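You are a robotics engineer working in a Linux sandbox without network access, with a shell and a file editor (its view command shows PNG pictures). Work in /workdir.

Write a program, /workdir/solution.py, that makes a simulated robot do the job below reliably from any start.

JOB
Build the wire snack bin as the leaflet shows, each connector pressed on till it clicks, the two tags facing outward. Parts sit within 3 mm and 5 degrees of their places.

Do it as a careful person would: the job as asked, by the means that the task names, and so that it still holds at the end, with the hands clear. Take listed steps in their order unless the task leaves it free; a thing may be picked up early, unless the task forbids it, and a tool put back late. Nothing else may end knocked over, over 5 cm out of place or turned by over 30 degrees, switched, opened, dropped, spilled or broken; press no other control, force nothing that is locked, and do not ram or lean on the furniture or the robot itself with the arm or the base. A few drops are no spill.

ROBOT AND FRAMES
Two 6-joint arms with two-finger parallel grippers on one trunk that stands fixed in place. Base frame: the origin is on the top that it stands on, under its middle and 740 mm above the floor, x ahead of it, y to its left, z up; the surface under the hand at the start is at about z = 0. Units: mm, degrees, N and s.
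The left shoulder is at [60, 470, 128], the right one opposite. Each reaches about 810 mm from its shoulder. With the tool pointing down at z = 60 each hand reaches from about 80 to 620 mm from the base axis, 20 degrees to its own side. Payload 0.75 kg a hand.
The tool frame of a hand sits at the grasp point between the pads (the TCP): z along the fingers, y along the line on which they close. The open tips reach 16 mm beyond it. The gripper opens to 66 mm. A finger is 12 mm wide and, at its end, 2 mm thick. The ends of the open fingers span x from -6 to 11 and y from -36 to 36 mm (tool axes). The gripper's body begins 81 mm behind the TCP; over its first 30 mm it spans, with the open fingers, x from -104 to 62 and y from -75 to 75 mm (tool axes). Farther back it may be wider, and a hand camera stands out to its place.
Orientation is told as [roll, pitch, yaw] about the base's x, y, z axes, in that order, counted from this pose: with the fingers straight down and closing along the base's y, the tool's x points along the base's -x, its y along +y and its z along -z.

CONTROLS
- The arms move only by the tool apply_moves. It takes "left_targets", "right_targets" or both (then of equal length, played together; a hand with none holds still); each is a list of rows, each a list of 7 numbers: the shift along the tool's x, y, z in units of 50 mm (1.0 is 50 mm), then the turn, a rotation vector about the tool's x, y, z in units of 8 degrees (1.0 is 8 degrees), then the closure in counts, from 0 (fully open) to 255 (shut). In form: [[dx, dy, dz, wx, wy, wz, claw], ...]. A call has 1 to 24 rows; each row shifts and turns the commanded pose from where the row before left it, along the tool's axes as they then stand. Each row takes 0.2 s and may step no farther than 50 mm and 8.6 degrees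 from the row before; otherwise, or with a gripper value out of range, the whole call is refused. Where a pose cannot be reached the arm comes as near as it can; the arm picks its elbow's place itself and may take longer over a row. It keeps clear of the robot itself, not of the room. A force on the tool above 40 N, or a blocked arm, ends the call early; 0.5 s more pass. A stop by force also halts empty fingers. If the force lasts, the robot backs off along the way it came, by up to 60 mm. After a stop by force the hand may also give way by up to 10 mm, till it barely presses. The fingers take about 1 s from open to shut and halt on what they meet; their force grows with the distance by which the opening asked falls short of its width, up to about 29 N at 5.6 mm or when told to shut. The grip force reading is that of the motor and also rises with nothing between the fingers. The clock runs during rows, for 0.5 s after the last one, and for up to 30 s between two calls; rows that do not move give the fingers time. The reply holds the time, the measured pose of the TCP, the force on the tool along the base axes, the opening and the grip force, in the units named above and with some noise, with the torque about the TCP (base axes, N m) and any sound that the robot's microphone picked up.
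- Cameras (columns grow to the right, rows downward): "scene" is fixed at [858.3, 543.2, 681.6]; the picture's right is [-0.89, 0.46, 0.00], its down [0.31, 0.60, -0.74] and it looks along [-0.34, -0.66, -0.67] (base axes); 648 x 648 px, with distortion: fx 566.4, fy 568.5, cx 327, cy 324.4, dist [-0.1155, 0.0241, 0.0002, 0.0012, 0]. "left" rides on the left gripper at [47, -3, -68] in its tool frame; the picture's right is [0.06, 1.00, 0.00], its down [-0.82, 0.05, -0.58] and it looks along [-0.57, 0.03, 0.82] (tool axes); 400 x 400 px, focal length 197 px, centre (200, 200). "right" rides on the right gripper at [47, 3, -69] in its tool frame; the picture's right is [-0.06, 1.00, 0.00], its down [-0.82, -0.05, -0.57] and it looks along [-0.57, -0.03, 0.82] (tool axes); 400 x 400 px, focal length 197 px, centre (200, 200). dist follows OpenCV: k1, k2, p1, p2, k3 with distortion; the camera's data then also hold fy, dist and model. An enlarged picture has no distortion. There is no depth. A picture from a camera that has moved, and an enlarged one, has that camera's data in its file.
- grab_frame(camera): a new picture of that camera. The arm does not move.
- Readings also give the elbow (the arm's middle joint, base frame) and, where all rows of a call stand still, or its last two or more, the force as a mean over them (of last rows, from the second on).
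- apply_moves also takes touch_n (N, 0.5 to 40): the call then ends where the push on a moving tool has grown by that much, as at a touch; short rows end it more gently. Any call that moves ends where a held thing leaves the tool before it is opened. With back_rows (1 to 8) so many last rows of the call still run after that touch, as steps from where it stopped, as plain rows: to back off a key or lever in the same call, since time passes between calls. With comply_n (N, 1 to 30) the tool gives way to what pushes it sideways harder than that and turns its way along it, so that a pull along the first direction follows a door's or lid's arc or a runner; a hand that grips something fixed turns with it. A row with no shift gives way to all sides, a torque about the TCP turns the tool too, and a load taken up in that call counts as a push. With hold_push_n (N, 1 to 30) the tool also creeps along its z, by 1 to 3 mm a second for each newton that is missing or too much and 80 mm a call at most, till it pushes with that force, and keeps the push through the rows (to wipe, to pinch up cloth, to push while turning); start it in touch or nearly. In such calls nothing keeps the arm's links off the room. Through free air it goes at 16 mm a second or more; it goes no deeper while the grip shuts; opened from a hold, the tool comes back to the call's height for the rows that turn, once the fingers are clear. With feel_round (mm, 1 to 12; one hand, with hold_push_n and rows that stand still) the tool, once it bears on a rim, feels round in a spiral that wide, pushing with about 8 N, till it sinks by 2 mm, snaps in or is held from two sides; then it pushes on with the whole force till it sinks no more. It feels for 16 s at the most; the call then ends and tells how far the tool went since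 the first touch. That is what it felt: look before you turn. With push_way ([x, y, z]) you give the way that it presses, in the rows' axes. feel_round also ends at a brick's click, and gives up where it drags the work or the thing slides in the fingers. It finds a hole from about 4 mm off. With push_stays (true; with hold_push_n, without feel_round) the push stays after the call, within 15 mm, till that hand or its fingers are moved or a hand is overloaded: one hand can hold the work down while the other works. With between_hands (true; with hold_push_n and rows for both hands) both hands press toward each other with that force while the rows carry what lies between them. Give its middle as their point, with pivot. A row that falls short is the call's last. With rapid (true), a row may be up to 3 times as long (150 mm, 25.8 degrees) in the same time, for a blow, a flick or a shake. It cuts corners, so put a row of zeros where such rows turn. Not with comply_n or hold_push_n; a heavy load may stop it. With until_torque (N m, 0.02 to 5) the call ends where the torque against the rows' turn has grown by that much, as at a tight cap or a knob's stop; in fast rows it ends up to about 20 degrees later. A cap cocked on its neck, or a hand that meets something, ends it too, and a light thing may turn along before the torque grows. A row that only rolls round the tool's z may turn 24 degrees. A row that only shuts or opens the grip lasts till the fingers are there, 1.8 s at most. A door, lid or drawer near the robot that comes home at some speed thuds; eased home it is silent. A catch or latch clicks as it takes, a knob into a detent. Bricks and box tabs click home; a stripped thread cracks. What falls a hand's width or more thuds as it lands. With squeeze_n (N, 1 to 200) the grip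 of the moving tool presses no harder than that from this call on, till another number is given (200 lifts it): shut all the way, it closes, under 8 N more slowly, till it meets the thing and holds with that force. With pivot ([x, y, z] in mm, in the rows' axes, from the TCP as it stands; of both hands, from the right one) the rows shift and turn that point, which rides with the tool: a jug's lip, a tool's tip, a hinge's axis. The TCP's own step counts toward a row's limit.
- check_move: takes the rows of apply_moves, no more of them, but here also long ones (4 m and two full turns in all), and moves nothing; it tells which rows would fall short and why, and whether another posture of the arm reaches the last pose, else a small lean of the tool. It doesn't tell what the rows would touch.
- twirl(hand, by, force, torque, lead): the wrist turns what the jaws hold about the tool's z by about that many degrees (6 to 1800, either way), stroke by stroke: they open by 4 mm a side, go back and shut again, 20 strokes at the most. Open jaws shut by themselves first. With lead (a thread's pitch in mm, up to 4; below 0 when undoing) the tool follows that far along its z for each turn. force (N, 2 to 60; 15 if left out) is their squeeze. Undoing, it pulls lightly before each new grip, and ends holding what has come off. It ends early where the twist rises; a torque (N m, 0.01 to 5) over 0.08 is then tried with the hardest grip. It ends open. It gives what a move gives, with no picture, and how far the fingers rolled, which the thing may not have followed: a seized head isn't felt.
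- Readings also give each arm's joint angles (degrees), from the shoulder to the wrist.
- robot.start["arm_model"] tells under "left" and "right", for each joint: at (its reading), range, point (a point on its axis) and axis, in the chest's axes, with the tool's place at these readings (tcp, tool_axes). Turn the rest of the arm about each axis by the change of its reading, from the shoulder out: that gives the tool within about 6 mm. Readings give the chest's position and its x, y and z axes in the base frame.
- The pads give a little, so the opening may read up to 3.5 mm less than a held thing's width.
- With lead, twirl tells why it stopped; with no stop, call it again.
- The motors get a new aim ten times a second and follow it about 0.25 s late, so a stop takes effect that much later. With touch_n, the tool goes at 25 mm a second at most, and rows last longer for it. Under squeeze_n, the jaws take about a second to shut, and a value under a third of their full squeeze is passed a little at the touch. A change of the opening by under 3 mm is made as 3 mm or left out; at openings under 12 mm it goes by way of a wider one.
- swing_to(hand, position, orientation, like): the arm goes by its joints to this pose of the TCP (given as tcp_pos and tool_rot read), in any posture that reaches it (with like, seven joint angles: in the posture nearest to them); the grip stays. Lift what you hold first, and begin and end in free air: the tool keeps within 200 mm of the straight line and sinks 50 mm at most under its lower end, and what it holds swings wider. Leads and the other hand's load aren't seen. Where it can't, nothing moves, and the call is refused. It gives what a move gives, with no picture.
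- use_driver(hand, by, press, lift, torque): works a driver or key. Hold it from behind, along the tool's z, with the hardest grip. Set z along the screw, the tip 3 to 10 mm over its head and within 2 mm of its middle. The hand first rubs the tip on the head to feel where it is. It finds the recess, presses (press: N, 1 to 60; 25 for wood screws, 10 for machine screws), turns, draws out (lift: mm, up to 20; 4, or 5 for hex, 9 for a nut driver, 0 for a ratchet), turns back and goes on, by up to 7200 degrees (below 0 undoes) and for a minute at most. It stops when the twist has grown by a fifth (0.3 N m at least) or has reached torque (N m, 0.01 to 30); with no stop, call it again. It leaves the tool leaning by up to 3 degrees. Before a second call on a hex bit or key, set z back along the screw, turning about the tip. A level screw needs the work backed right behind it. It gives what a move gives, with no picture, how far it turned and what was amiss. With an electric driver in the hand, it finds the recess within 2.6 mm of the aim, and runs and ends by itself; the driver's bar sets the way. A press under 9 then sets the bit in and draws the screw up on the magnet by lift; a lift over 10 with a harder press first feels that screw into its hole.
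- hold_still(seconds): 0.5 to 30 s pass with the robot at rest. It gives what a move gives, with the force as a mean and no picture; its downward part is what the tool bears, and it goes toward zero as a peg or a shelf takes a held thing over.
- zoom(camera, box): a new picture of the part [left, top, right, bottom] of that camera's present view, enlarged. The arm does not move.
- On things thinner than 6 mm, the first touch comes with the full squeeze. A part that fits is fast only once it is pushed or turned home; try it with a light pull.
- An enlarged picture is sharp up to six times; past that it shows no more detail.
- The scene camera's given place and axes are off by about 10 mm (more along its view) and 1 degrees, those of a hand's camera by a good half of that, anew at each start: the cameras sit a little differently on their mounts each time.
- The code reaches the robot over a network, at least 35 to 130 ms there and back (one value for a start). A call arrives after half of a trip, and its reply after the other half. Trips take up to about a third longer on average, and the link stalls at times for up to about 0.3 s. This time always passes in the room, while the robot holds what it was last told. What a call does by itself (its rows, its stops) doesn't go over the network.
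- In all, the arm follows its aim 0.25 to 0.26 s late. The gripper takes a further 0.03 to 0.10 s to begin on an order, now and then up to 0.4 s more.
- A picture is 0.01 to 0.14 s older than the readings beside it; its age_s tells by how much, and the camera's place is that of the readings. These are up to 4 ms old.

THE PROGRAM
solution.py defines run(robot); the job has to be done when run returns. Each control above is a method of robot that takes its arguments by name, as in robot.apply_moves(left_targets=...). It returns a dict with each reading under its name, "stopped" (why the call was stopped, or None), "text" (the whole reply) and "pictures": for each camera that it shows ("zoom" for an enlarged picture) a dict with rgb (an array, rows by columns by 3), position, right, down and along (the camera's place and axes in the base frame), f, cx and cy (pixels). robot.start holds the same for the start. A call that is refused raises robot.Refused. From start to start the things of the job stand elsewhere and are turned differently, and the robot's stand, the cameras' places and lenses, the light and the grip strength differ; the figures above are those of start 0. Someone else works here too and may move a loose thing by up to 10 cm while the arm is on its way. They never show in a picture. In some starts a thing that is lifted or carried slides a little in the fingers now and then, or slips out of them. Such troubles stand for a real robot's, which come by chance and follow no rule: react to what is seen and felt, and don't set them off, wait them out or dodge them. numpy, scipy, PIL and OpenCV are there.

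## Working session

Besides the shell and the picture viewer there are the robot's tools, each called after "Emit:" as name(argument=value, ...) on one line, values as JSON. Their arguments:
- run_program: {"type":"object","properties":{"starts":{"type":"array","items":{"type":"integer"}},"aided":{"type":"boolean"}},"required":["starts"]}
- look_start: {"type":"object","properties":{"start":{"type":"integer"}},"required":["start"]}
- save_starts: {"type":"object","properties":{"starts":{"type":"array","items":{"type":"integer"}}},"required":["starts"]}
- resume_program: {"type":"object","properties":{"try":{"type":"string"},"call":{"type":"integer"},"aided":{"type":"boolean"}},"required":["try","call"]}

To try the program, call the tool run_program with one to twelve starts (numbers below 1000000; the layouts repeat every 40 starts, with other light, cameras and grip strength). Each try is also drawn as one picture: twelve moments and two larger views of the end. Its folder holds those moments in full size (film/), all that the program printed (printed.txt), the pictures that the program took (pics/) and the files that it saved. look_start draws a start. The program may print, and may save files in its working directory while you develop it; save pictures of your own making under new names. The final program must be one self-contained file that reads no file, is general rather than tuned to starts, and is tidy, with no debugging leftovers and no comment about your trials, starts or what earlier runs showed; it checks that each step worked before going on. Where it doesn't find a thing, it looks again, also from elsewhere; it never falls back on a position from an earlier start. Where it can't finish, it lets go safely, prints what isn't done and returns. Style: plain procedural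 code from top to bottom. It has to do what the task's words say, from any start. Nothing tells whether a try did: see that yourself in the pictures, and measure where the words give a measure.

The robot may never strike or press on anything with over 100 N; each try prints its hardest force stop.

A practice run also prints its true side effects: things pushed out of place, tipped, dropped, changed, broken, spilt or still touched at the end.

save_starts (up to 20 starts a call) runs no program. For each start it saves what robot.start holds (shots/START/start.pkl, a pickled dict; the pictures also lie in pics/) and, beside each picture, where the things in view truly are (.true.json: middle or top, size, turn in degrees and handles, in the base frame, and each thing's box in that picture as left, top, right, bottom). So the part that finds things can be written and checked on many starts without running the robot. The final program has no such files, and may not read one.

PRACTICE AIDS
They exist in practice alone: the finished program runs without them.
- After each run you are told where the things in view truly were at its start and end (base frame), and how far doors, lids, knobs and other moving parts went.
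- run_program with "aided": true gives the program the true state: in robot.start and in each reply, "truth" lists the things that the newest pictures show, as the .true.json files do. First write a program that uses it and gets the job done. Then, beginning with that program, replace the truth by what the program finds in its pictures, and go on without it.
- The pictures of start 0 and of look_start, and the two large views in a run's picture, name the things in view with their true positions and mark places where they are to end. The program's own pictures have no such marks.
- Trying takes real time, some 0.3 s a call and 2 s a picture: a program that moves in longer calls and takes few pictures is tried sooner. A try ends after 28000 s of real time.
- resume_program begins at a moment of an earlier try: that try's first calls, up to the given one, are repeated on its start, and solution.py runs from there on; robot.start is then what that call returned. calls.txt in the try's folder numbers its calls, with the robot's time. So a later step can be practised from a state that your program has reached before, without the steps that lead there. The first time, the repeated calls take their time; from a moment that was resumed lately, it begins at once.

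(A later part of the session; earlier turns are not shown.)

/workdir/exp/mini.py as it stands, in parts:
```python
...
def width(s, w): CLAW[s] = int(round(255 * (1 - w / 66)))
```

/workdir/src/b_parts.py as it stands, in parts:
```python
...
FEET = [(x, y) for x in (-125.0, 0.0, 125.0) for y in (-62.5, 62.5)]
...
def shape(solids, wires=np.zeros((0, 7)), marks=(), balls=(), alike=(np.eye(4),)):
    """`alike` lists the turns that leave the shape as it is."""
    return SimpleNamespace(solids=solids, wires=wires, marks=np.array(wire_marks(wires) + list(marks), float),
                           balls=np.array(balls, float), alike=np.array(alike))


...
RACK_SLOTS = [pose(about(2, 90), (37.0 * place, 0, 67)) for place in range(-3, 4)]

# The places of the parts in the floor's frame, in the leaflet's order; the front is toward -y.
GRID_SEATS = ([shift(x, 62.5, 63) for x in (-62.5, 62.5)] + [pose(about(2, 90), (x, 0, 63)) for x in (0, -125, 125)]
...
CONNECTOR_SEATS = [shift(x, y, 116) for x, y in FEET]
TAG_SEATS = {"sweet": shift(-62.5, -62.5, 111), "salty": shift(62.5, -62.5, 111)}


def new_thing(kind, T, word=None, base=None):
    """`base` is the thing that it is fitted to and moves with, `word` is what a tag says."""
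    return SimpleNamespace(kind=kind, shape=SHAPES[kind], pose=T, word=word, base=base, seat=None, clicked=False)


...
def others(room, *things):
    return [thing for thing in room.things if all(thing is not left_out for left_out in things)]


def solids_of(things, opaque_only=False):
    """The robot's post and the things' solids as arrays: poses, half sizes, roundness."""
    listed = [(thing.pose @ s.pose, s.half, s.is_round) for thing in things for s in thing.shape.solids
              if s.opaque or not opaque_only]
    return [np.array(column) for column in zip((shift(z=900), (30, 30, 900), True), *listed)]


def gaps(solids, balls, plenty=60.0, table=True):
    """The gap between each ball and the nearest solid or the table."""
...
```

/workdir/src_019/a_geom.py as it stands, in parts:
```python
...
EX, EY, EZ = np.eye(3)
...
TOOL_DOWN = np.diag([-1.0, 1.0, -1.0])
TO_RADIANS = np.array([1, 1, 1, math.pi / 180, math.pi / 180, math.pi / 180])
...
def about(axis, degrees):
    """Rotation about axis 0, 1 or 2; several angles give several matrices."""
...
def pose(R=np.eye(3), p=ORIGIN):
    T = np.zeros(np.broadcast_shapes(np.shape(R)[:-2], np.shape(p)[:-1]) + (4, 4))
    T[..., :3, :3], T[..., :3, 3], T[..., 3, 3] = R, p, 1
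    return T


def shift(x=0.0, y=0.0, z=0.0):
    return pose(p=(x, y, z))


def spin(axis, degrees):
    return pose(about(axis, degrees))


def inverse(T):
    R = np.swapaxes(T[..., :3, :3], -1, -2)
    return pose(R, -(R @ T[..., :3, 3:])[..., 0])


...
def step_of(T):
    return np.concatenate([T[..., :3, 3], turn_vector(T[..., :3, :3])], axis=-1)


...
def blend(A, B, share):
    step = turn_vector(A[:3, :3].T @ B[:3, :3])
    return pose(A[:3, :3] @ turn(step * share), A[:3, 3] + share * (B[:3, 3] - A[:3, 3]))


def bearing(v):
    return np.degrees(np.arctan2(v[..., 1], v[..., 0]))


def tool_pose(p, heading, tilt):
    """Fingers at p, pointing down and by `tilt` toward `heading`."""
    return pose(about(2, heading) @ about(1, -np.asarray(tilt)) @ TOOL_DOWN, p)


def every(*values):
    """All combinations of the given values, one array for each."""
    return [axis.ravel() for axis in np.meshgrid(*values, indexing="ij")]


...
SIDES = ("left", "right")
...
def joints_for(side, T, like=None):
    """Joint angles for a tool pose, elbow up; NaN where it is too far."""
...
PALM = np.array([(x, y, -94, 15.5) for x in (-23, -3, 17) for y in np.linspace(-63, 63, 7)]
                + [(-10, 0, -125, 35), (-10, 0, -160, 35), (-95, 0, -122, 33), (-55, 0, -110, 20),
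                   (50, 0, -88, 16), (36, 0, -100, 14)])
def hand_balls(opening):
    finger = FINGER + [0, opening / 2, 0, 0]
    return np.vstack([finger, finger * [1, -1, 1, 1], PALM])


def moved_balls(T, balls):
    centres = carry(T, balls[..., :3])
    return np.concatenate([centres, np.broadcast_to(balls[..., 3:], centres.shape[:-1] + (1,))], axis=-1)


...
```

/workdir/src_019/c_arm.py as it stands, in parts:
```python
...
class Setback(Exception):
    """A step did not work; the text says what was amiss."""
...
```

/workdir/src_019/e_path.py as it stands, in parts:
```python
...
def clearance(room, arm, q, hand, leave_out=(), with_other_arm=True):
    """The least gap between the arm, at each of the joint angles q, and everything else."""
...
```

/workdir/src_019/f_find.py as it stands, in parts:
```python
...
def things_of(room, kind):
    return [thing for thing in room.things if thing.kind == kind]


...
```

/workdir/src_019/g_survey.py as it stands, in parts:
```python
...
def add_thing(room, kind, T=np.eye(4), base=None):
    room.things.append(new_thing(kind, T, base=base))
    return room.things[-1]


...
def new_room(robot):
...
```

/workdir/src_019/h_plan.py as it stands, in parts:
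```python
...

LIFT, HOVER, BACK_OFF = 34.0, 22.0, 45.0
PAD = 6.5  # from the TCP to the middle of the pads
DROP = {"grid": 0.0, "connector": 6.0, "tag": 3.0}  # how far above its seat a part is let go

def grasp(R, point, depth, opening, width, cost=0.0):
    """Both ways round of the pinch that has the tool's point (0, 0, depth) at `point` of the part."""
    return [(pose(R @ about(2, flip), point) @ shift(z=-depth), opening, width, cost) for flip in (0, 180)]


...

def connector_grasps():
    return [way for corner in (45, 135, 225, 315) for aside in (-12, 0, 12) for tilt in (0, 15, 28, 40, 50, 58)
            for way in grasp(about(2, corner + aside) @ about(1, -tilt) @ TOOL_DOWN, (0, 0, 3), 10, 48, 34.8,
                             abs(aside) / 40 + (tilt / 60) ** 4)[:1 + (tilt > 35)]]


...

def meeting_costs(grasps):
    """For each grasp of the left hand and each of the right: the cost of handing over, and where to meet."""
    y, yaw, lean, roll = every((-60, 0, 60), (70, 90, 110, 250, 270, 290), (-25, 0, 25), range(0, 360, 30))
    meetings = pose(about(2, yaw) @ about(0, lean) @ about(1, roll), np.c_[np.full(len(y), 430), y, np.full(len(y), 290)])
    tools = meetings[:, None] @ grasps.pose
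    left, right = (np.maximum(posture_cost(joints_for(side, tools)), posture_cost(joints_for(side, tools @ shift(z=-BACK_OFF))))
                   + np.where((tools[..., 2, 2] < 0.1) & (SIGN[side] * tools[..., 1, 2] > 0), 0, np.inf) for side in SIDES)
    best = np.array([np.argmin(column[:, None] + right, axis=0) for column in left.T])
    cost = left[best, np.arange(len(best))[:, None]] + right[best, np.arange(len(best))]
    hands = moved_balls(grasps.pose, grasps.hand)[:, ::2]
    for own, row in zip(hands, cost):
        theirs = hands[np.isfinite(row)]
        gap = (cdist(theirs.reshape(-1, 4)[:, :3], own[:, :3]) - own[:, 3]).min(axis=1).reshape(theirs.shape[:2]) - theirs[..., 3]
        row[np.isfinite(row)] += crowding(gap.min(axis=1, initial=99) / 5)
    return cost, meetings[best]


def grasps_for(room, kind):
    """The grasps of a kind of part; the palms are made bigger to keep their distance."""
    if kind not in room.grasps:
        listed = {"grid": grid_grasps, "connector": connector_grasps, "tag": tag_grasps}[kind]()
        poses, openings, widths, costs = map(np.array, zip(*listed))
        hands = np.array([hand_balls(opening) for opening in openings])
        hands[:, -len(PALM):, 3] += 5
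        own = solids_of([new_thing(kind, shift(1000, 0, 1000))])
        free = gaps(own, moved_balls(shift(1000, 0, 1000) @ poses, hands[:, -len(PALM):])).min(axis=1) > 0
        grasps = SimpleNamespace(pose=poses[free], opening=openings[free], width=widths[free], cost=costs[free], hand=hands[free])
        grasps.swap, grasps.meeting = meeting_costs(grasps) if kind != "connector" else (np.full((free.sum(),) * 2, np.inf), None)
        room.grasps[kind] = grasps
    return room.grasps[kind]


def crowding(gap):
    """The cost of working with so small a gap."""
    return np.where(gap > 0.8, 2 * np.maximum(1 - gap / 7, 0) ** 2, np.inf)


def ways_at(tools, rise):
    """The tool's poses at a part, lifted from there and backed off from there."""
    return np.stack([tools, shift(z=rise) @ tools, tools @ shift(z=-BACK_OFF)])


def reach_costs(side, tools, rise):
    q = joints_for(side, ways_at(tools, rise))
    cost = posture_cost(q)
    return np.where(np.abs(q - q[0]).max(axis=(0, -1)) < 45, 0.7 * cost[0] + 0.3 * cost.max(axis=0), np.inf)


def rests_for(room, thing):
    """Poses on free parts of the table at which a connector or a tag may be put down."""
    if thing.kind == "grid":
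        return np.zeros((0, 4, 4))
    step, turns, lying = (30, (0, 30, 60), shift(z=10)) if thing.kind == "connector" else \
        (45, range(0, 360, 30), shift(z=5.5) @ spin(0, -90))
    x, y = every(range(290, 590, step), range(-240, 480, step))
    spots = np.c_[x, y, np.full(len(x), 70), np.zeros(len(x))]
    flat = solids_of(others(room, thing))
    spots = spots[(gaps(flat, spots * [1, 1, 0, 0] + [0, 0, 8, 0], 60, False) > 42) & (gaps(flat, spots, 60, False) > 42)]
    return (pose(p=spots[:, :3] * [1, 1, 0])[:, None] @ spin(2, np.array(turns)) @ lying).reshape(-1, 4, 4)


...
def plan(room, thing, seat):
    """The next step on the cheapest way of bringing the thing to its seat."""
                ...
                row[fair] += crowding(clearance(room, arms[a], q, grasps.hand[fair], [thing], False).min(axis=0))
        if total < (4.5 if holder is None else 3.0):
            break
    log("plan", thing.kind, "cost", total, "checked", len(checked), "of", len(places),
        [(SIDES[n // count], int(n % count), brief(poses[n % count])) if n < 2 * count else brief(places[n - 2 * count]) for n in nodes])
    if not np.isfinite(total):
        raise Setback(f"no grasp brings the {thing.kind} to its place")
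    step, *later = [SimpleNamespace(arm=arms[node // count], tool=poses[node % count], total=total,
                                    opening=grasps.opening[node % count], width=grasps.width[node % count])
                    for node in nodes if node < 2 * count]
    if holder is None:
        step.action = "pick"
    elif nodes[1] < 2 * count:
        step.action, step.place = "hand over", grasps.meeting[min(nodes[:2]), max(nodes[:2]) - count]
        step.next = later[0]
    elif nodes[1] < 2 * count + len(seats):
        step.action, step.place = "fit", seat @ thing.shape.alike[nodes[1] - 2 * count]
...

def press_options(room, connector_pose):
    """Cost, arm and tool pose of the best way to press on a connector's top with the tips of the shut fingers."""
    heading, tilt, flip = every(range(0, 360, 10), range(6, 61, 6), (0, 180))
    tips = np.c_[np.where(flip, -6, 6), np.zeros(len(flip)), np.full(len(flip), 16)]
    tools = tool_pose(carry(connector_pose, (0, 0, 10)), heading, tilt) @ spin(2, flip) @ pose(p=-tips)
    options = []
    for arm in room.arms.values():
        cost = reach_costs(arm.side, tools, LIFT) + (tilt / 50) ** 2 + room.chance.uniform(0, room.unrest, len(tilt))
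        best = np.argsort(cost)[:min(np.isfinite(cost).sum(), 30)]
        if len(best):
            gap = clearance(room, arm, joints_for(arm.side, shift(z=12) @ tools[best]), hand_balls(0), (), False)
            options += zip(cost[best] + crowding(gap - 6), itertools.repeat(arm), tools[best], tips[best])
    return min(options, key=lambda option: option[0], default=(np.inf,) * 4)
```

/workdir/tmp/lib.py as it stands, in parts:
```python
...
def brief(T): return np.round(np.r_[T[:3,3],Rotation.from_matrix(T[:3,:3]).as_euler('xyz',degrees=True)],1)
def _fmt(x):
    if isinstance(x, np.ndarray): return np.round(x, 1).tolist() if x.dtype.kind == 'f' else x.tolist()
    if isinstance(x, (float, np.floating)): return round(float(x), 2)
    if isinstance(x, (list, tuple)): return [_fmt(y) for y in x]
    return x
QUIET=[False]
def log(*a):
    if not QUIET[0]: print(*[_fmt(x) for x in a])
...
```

View /workdir/tmp/a.png

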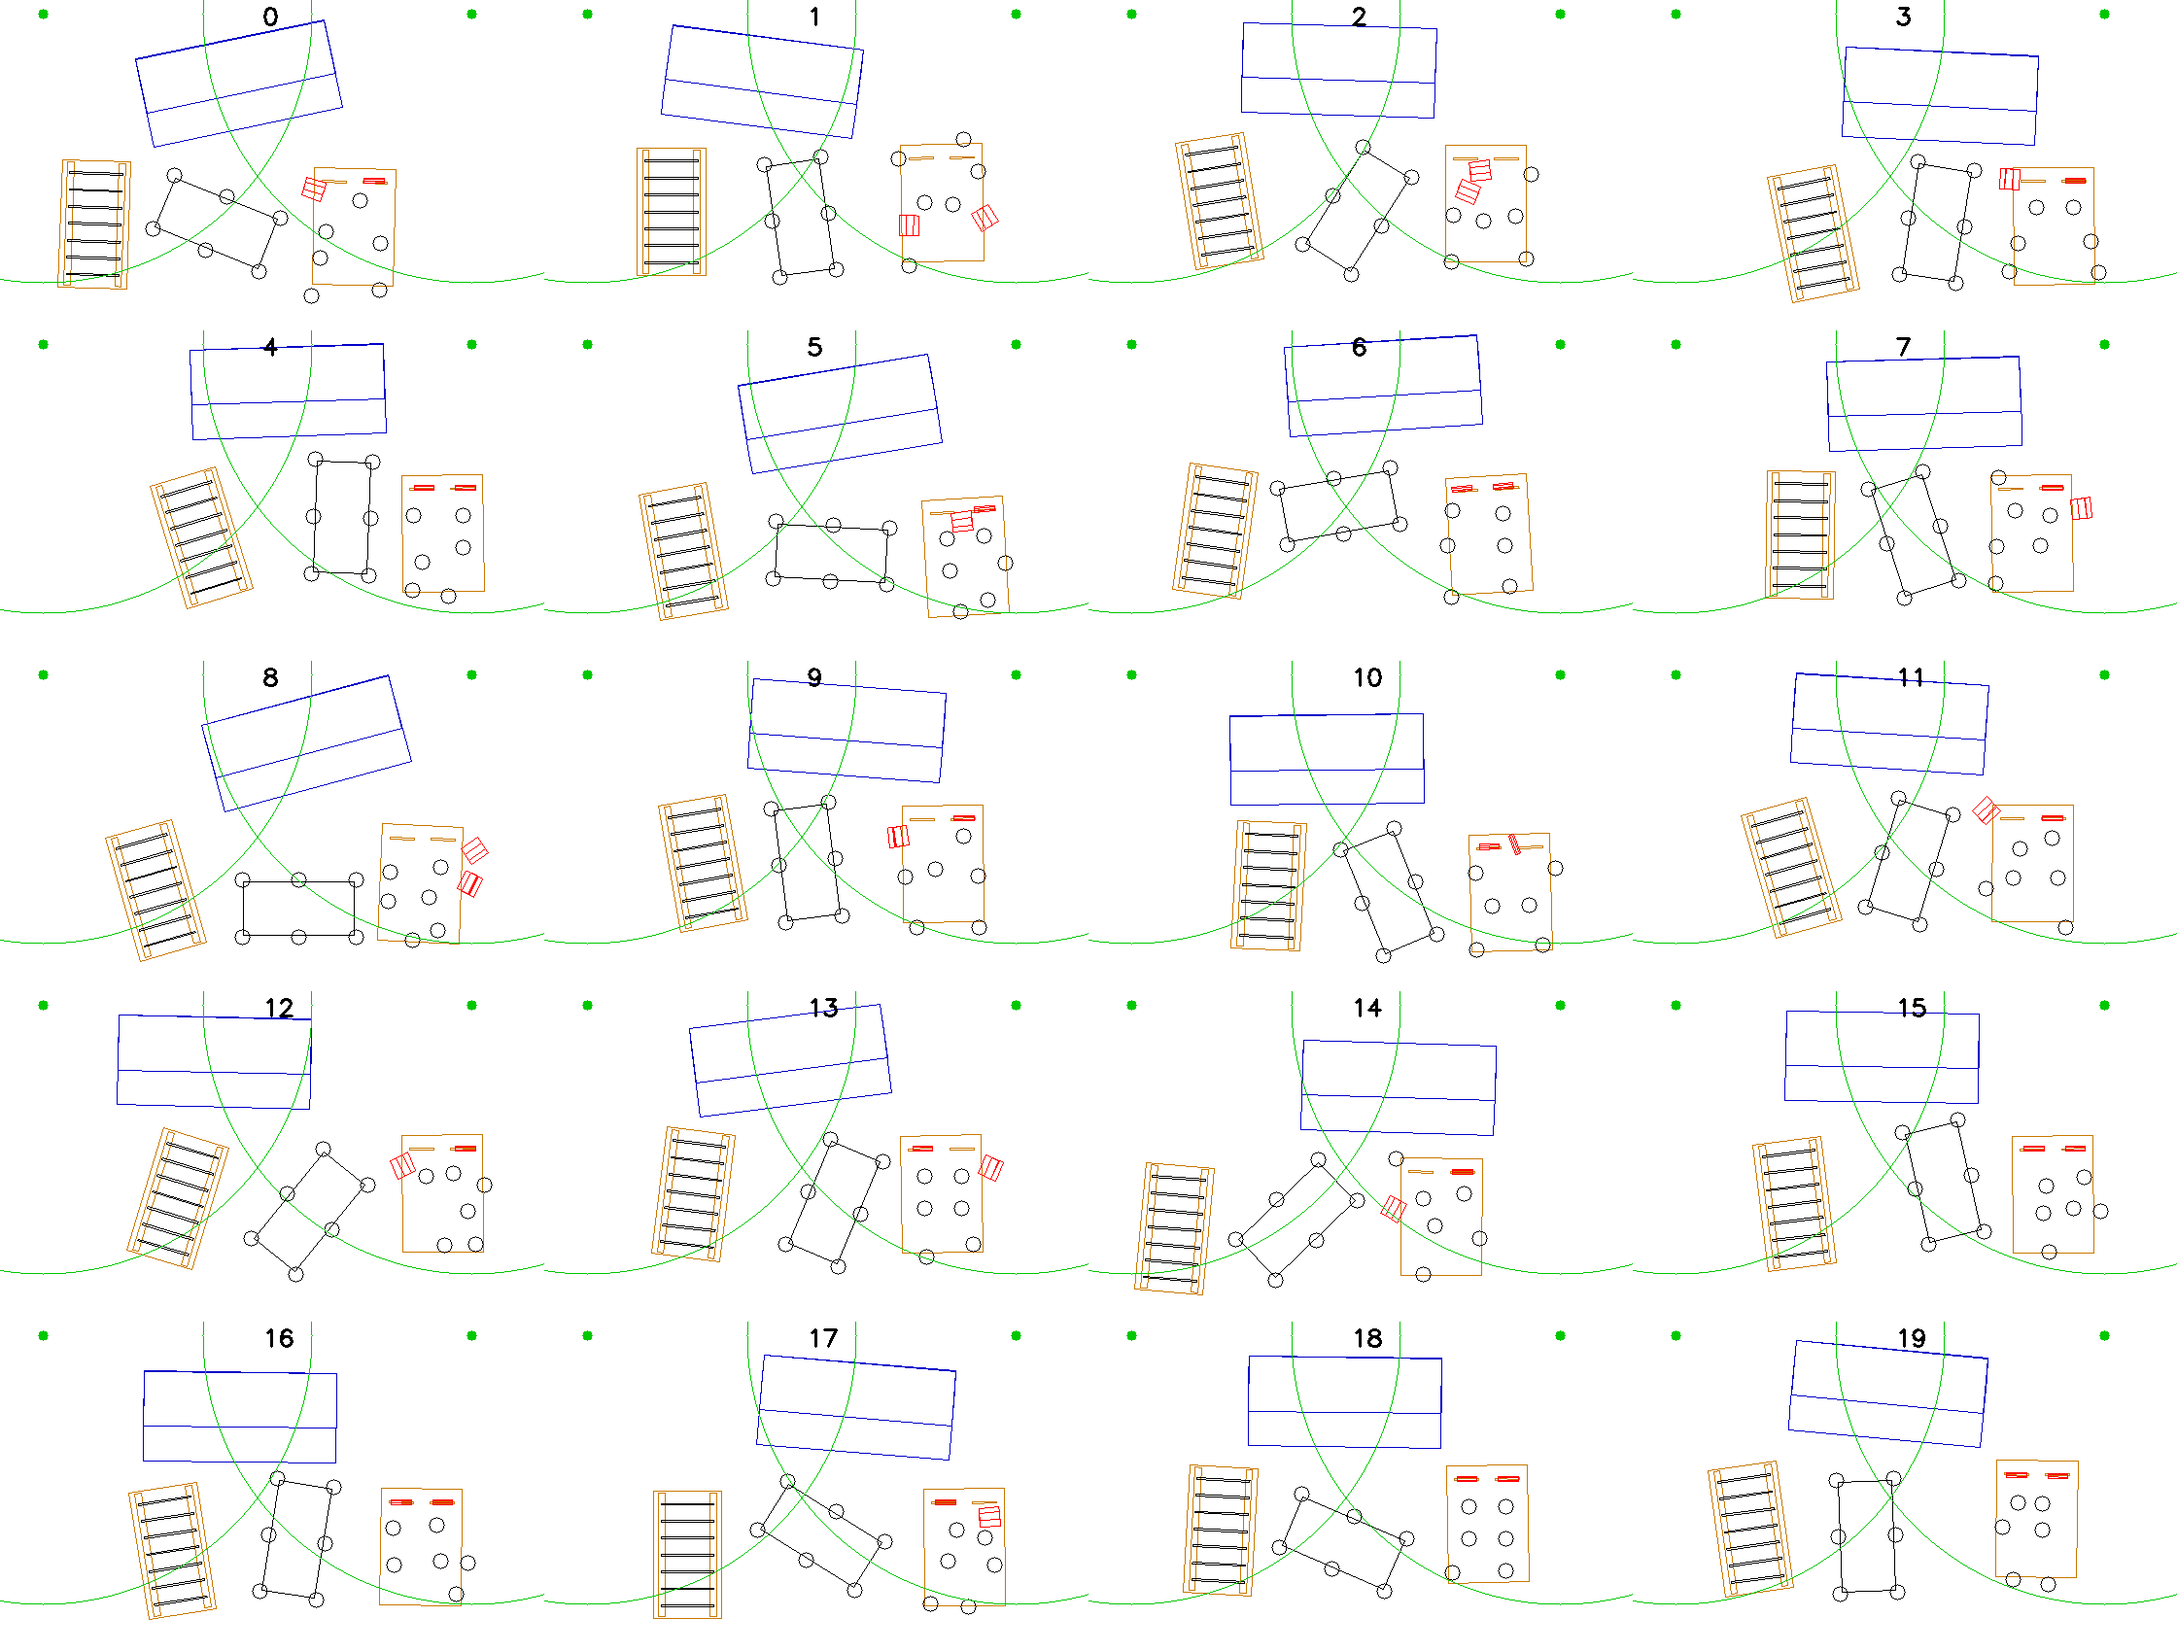

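```bash
cd /workdir; cp -r src src_024; python3 - <<'P'
import re
s=open('src/h_plan.py').read()
a=s.index('def grasp(R, point'); b=s.index('def connector_grasps')
s=s[:a]+'''def grasp(R, point, depth, opening, width, cost=0.0, sink=0.0):
    """Both ways round of the pinch that has the tool's point (0, 0, depth) at `point` of the part.
    The hand goes `sink` deeper if nothing holds it up."""
    return [(pose(R @ about(2, flip), point) @ shift(z=-depth), opening, width, cost, sink) for flip in (0, 180)]


def grid_grasps():
    """In the grid's plane the fingers reach past the frame and pinch a thin wire.
    Square to it they pinch the frame, with one fingertip in a cell."""
    ways = []
    for edge in about(1, (0, 90, 180, 270)):
        for x, tilt in itertools.product((-33.6, -11.2, 11.2, 33.6), range(-60, 61, 15)):
            ways += grasp(edge @ about(1, tilt) @ TOOL_DOWN, edge @ (x, 0, 43), PAD, 22, 1.8,
                          abs(x) / 120 + (tilt / 90) ** 2)
        for x, tilt, face in itertools.product((-22.4, 0, 22.4), (-34, -17, 0, 17, 34), (-90, 90)):
            ways += grasp(edge @ about(0, face) @ about(1, tilt) @ TOOL_DOWN, edge @ (x, 0, 56), 15.2 + abs(tilt) / 9,
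                          20, 3.0, 1.2 + abs(x) / 120 + (tilt / 50) ** 2, 5 + abs(tilt) / 17)
    return ways


'''+s[b:]
a=s.index('def meeting_costs'); 
s=s[:a]+'''def presses():
    """The shut fingers with their lowest corner a little above a point."""
    ways = []
    for heading, tilt, flip in itertools.product(range(0, 360, 10), range(6, 61, 6), (0, 180)):
        corner = shift(6 if flip == 0 else -6, 0, 16)
        ways.append((tool_pose(PRESS_GAP * EZ, heading, tilt) @ spin(2, flip) @ inverse(corner), 0, 0, (tilt / 50) ** 2, 0))
    return ways


'''+s[a:]
a=s.index('def grasps_for'); b=s.index('def crowding')
s=s[:a]+'''def grasps_for(room, kind):
    """The grasps of a kind of part, or the presses; the palms are made bigger to keep their distance."""
    if kind not in room.grasps:
        listed = {"grid": grid_grasps, "connector": connector_grasps, "tag": tag_grasps, "press": presses}[kind]()
        poses, openings, widths, costs, sinks = map(np.array, zip(*listed))
        hands = np.array([hand_balls(opening) for opening in openings])
        hands[:, -len(PALM):, 3] += 12 if kind == "press" else 5
        grasps = SimpleNamespace(pose=poses, opening=openings, width=widths, cost=costs, sink=sinks, hand=hands)
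        if kind != "press":
            far_away = shift(1000, 0, 1000)
            palms = moved_balls(far_away @ poses, hands[:, -len(PALM):])
            grasps.cost[gaps(solids_of([new_thing(kind, far_away)]), palms).min(axis=1) < 0] = np.inf
            grasps.swap, grasps.meeting = meeting_costs(grasps)
        room.grasps[kind] = grasps
    return room.grasps[kind]


'''+s[b:]
a=s.index('def rests_for')
s=s[:a]+'''def best_hold(room, grasps, places, rise, leave_out=(), limit=np.inf):
    """The cheapest of the grasps that serves at all these places: its cost, the arm and its number."""
    tools, best = np.array(places)[:, None] @ grasps.pose, (limit, None, None)
    for arm in room.arms.values():
        cost = reach_costs(arm.side, tools, rise).max(axis=0) + grasps.cost
        cost += room.chance.uniform(0, room.unrest, len(cost))
        for some in np.array_split(np.argsort(cost), len(cost) // 12):
            some = some[cost[some] < best[0]]
            if len(some):
                q = joints_for(arm.side, ways_at(tools[:, some], rise))
                total = cost[some] + crowding(clearance(room, arm, q, grasps.hand[some], leave_out, False).min(axis=(0, 1)))
                if total.min() < best[0]:
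                    best = (total.min(), arm, some[np.argmin(total)])
    return best


'''+s[a:]
a=s.index('def press_options')
s=s[:a]+'''def building_cost(room, T, limit):
    """How hard the seats are to reach with the floor at T; it stops counting at the limit."""
    parts = [new_thing(kind, T @ seat) for kind, _, seat in SEATS]
    around, total = others(room, room.floor) + [new_thing("floor", T)], 0.0
    for number in sorted(range(len(parts)), key=lambda number: -abs(parts[number].pose[0, 3] - 470)):
        trial, part = SimpleNamespace(**{**vars(room), "things": around + parts[:number]}), parts[number]
        cost, arm, _ = best_hold(trial, grasps_for(room, part.kind), [shift(z=DROP[part.kind]) @ part.pose],
                                 HOVER - DROP[part.kind], limit=math.sqrt(limit - total))
        if arm is None:
            return np.inf
        total += cost ** 2
    return total


def place_for_floor(room):
    """Where the floor is to stand for the work, and which way its front is to be."""
    start = room.floor.pose
    x, y, turned = every(range(-90, 61, 15), range(-60, 61, 20), range(-60, 61, 12))
    goals = pose(about(2, turned) @ start[:3, :3], start[:3, 3] + np.c_[x, y, 0 * x])
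    far = np.hypot(x, y)
    effort = 3 * (far + np.abs(turned) > 0) + far / 20 + np.abs(turned) / 12 + 15 * ((far > 45) | (np.abs(turned) > 25))
    solids, feet = solids_of(others(room, room.floor)), room.floor.shape.balls
    least_gap = min(gaps(solids, moved_balls(start, feet), table=False).min() - 1, 12)
    best = (200.0, None, None)
    for number in np.argsort(effort):
        way = np.array([blend(start, goals[number], share) for share in (0.25, 0.5, 0.75, 1)])
        if effort[number] < best[0] and gaps(solids, moved_balls(way, feet), table=False).min() > least_gap:
            for flip in spin(2, (0, 180)):
                cost = effort[number] + building_cost(room, goals[number] @ flip, best[0] - effort[number])
                if cost < best[0]:
                    best = (cost, goals[number], flip)
    if best[1] is None:
        raise Setback("there is no place at which the hands reach all of the bin")
    log("floor place", best[0], step_of(inverse(start) @ best[1]) / TO_RADIANS, brief(best[1] @ best[2]))
    return best[1:]
'''
s=s.replace('''LIFT, HOVER, BACK_OFF = 34.0, 22.0, 45.0''','''LIFT, HOVER, BACK_OFF, PRESS_GAP = 34.0, 22.0, 45.0, 8.0''')
s=s.replace('''opening=grasps.opening[node % count], width=grasps.width[node % count])''','''opening=grasps.opening[node % count], width=grasps.width[node % count],
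                                    sink=grasps.sink[node % count])''')
open('src/h_plan.py','w').write(s)
s=open('src/b_parts.py').read()
a=s.index('# The places of the parts'); b=s.index('def new_thing')
s=s[:a]+'''# Kind, word and place of each part in the leaflet's order. Places are in the floor's frame, the front toward -y.
WORDS = ("sweet", "salty")
SEATS = ([("grid", None, shift(x, 62.5, 63)) for x in (-62.5, 62.5)]
         + [("grid", None, shift(x, 0, 63) @ spin(2, 90)) for x in (0, -125, 125)]
         + [("grid", None, shift(x, -62.5, 63)) for x in (-62.5, 62.5)]
         + [("connector", None, shift(x, y, 116)) for x, y in FEET]
         + [("tag", word, shift(x, -62.5, 111)) for word, x in zip(WORDS, (-62.5, 62.5))])


'''+s[b:]
open('src/b_parts.py','w').write(s)
s=open('src/g_survey.py').read().replace('TAG_SEATS','WORDS'); open('src/g_survey.py','w').write(s)
P
cat > tmp/p0.py <<'P'
exec(open('tmp/lib.py').read())
QUIET[0]=True; LAY=pickle.load(open('tmp/layouts.pkl','rb')); GR={}
def make(s,flip=0,floor=None):
    l=LAY[s]; room=new_room(SimpleNamespace(start=pickle.load(open(f'shots/{s}/start.pkl','rb')))); room.grasps=GR; room.margin=22
    room.floor=add_thing(room,'floor',(l['floor'] if floor is None else floor)@spin(2,flip)); room.rack=add_thing(room,'rack',l['rack'])
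    for S in RACK_SLOTS: add_thing(room,'grid',l['rack']@S,room.rack)
    add_thing(room,'leaflet',l['leaflet']); add_thing(room,'board',l['board'])
    for k,T,w in l['small']: add_thing(room,k,T).word=w
    return room
def dry(room):
    out=[]; pr=[]
    for kind,word,seat in SEATS:
        thing=min((t for t in things_of(room,kind) if t.word==word and t.base is not room.floor),key=lambda t:best_hold(room,grasps_for(room,kind),[t.pose],LIFT,[t])[0])
        try:
            st=plan(room,thing,seat); c=st.total; txt=st.arm.side[0]
            txt+="^"*int(st.sink>0); st.arm.held,st.arm.grip=thing,inverse(st.tool); s2=plan(room,thing,seat); st.arm.held=None; txt+={'fit':'','hand over':'H','put down':'P'}[s2.action]
            if s2.action=='hand over': txt+="^"*int(s2.next.sink>0)
        except Setback: c=99; txt='!'
        for a in room.arms.values(): a.held=None
        thing.pose,thing.base=room.floor.pose@seat,room.floor; out.append(f'{txt}{c:.1f}')
        if kind=='connector': pr.append(best_hold(room,grasps_for(room,'press'),[thing.pose@shift(z=10)],LIFT)[0])
    return ' '.join(out[:7])+' | '+' '.join(out[7:13])+' press %.1f | '%max(pr)+' '.join(out[13:])
if __name__=='__main__':
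  for s in map(int,sys.argv[1:]):
    t0=time.time(); room=make(s); start=room.floor.pose
    c0=[building_cost(room,start@f,200) for f in spin(2,(0,180))]
    try: goal,flip=place_for_floor(room)
    except Setback as e: print(s,e); continue
    t1=time.time(); room.floor.pose=goal@flip
    print(s,brief(start)[[0,1,5]],_fmt(c0),'move',goal[:2,3]-start[:2,3],round(float(bearing((inverse(start)@goal)[:3,0]))),'cost %.1f'%building_cost(room,goal@flip,200),'%.0fs'%(t1-t0),'\n   ',dry(room),'%.0fs'%(time.time()-t1),flush=True)
P
(OMP_NUM_THREADS=1 python3 tmp/p0.py 0 1 2 3 4 > tmp/o1.txt 2>&1 & OMP_NUM_THREADS=1 python3 tmp/p0.py 5 7 9 11 15 > tmp/o2.txt 2>&1; wait); cat tmp/o1.txt tmp/o2.txt
```

```text
0 [ 519.  -90. -112.] [5.49, inf] move [0. 0.] 0 cost 5.5 8s 
    r2.4 r2.2 r3.1 rH4.0 r2.1 r2.3 r3.8 | l2.0 lP8.4 l2.7 lP5.1 l6.0 lP11.5 press 2.3 | l5.5 lH5.3 14s
1 [ 506.   -3. -172.] [8.5, inf] move [-15.   0.] 0 cost 3.1 1s 
    r2.4 r2.1 r3.8 rH4.6 r2.2 rH4.4 rH4.1 | l3.6 !99.0 l2.1 l3.4 l2.3 l3.8 press 1.5 | l4.6 l4.3 5s
2 [492.  25. 148.] [15.98, inf] move [-30.   0.] 0 cost 3.1 2s 
    rH4.0 rH3.8 r2.2 r3.1 r2.2 rH4.0 rH4.1 | lP7.5 lP5.2 l2.2 l2.3 l1.8 l2.0 press 1.5 | lH8.6 lH8.7 6s
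3 [518. 102.  -9.] [inf, inf] move [-15.   0.] 24 cost 4.6 1s 
    r2.7 r2.7 rH4.0 rH4.2 r3.9 r^H5.5 r^H5.3 | l2.1 l4.7 l1.7 l4.0 l1.9 l2.2 press 1.5 | l2.2 lP8.5 4s
4 [440. 185.  -2.] [0.58, 0.5] move [0. 0.] 0 cost 0.5 0s 
    l3.1 l3.0 l3.0 l3.3 l2.9 l2.9 l4.6 | l1.9 l1.9 l1.7 l1.8 l1.7 l2.0 press 0.4 | l1.9 l1.9 2s
5 [518.  65. -93.] [4.63, inf] move [0. 0.] 0 cost 4.6 8s 
    rH4.1 r6.0 rH3.9 rH3.8 r2.4 rH4.7 r^H5.9 | l1.7 l2.1 l1.8 l2.7 l2.5 l5.7 press 0.8 | l2.1 l5.4 5s
7 [ 478.   51. -162.] [1.85, inf] move [0. 0.] 0 cost 1.8 0s 
    r2.6 r2.2 rH3.8 rH4.0 r2.2 rH4.1 r3.4 | l2.1 l3.6 l1.8 l2.5 l1.8 l3.9 press 1.5 | l2.3 l4.2 3s
9 [ 471.   11. -173.] [4.39, inf] move [0. 0.] 0 cost 4.4 1s 
    r2.4 r2.2 r3.4 rH4.2 r2.1 rH^5.1 r3.7 | l2.5 !99.0 l1.8 !99.0 l2.3 l3.4 press 1.1 | l3.8 lH5.9 6s
11 [469.  41. -17.] [inf, inf] move [-30.  20.] 0 cost 1.9 3s 
    rH3.8 rH3.8 r2.6 r2.2 r3.1 r4.0 r^5.7 | l1.6 l1.7 l2.0 l1.8 l2.9 l2.6 press 0.6 | l2.1 lH8.0 3s
15 [ 448.  116. -167.] [0.76, 2.01] move [0. 0.] 0 cost 0.8 0s 
    r2.5 r2.4 rH3.8 rH4.0 r2.3 rH4.0 rH5.2 | l1.8 l2.6 l1.7 l2.0 l1.8 l1.9 press 0.7 | l2.1 l1.9 2s
```

```bash
cd /workdir; cat > tmp/p3.py <<'P'
exec(open('tmp/p0.py').read().split("if __name__")[0])
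for s in map(int,sys.argv[1:]):
    room=make(s); goal,flip=place_for_floor(room); room.floor.pose=goal@flip
    for t,(k,w,seat) in zip(things_of(room,'grid'),SEATS): t.pose,t.base=room.floor.pose@seat,room.floor
    G=grasps_for(room,'connector'); arms=room.arms
    def both(T,rise,leave=()):
        out=[]
        for sd in SIDES:
            room.arms={sd:arms[sd]}; out.append(best_hold(room,G,[T],rise,leave)[0])
        room.arms=arms; return out
    print(s,brief(room.floor.pose)[[0,1,5]])
    for k,w,seat in SEATS[7:13]: T=room.floor.pose@seat; print('  seat',T[:2,3],_fmt(both(shift(z=6)@T,16)))
    c=things_of(room,'connector')[0]
    x,y=every(range(250,560,20),range(-240,260,20)); spots=np.c_[x,y,0*x+8,0*x]; spots=spots[gaps(solids_of(others(room,c)),spots,60,False)>26]
    res=[(sum(b),b,p[:2],a) for p in spots for a in (0,22,45,67) for b in [both(shift(p[0],p[1],10)@spin(2,a),34,[c])]]
    res.sort(key=lambda r:r[0]); print(_fmt(res[:4]))
P
OMP_NUM_THREADS=1 python3 tmp/p3.py 1 9
```

```text
1 [ 491.   -3. -172.]
  seat [606.1  76.3] [0.32, inf]
  seat [623.5 -47.5] [inf, 0.89]
  seat [482.3  58.9] [0.07, 0.42]
  seat [499.7 -64.9] [0.69, 0.09]
  seat [358.5  41.5] [0.06, 0.07]
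  seat [375.9 -82.3] [0.3, 0.01]
[[inf, [0.7, inf], [250, 160], 0], [inf, [0.98, inf], [250, 160], 22], [inf, [1.91, inf], [250, 160], 45], [inf, [0.72, inf], [250, 160], 67]]
9 [ 471.   11. -173.]
  seat [587.5  88.3] [0.21, inf]
  seat [602.7 -35.8] [inf, 0.69]
  seat [463.4  73. ] [0.03, 0.4]
  seat [478.6 -51. ] [inf, 0.07]
  seat [339.3  57.8] [0.06, 0.08]
  seat [354.5 -66.3] [0.63, 0.01]
[[inf, [inf, 0.38], [250, -240], 0], [inf, [inf, 0.41], [250, -240], 22], [inf, [inf, 0.42], [250, -240], 45], [inf, [inf, 0.44], [250, -240], 67]]
```

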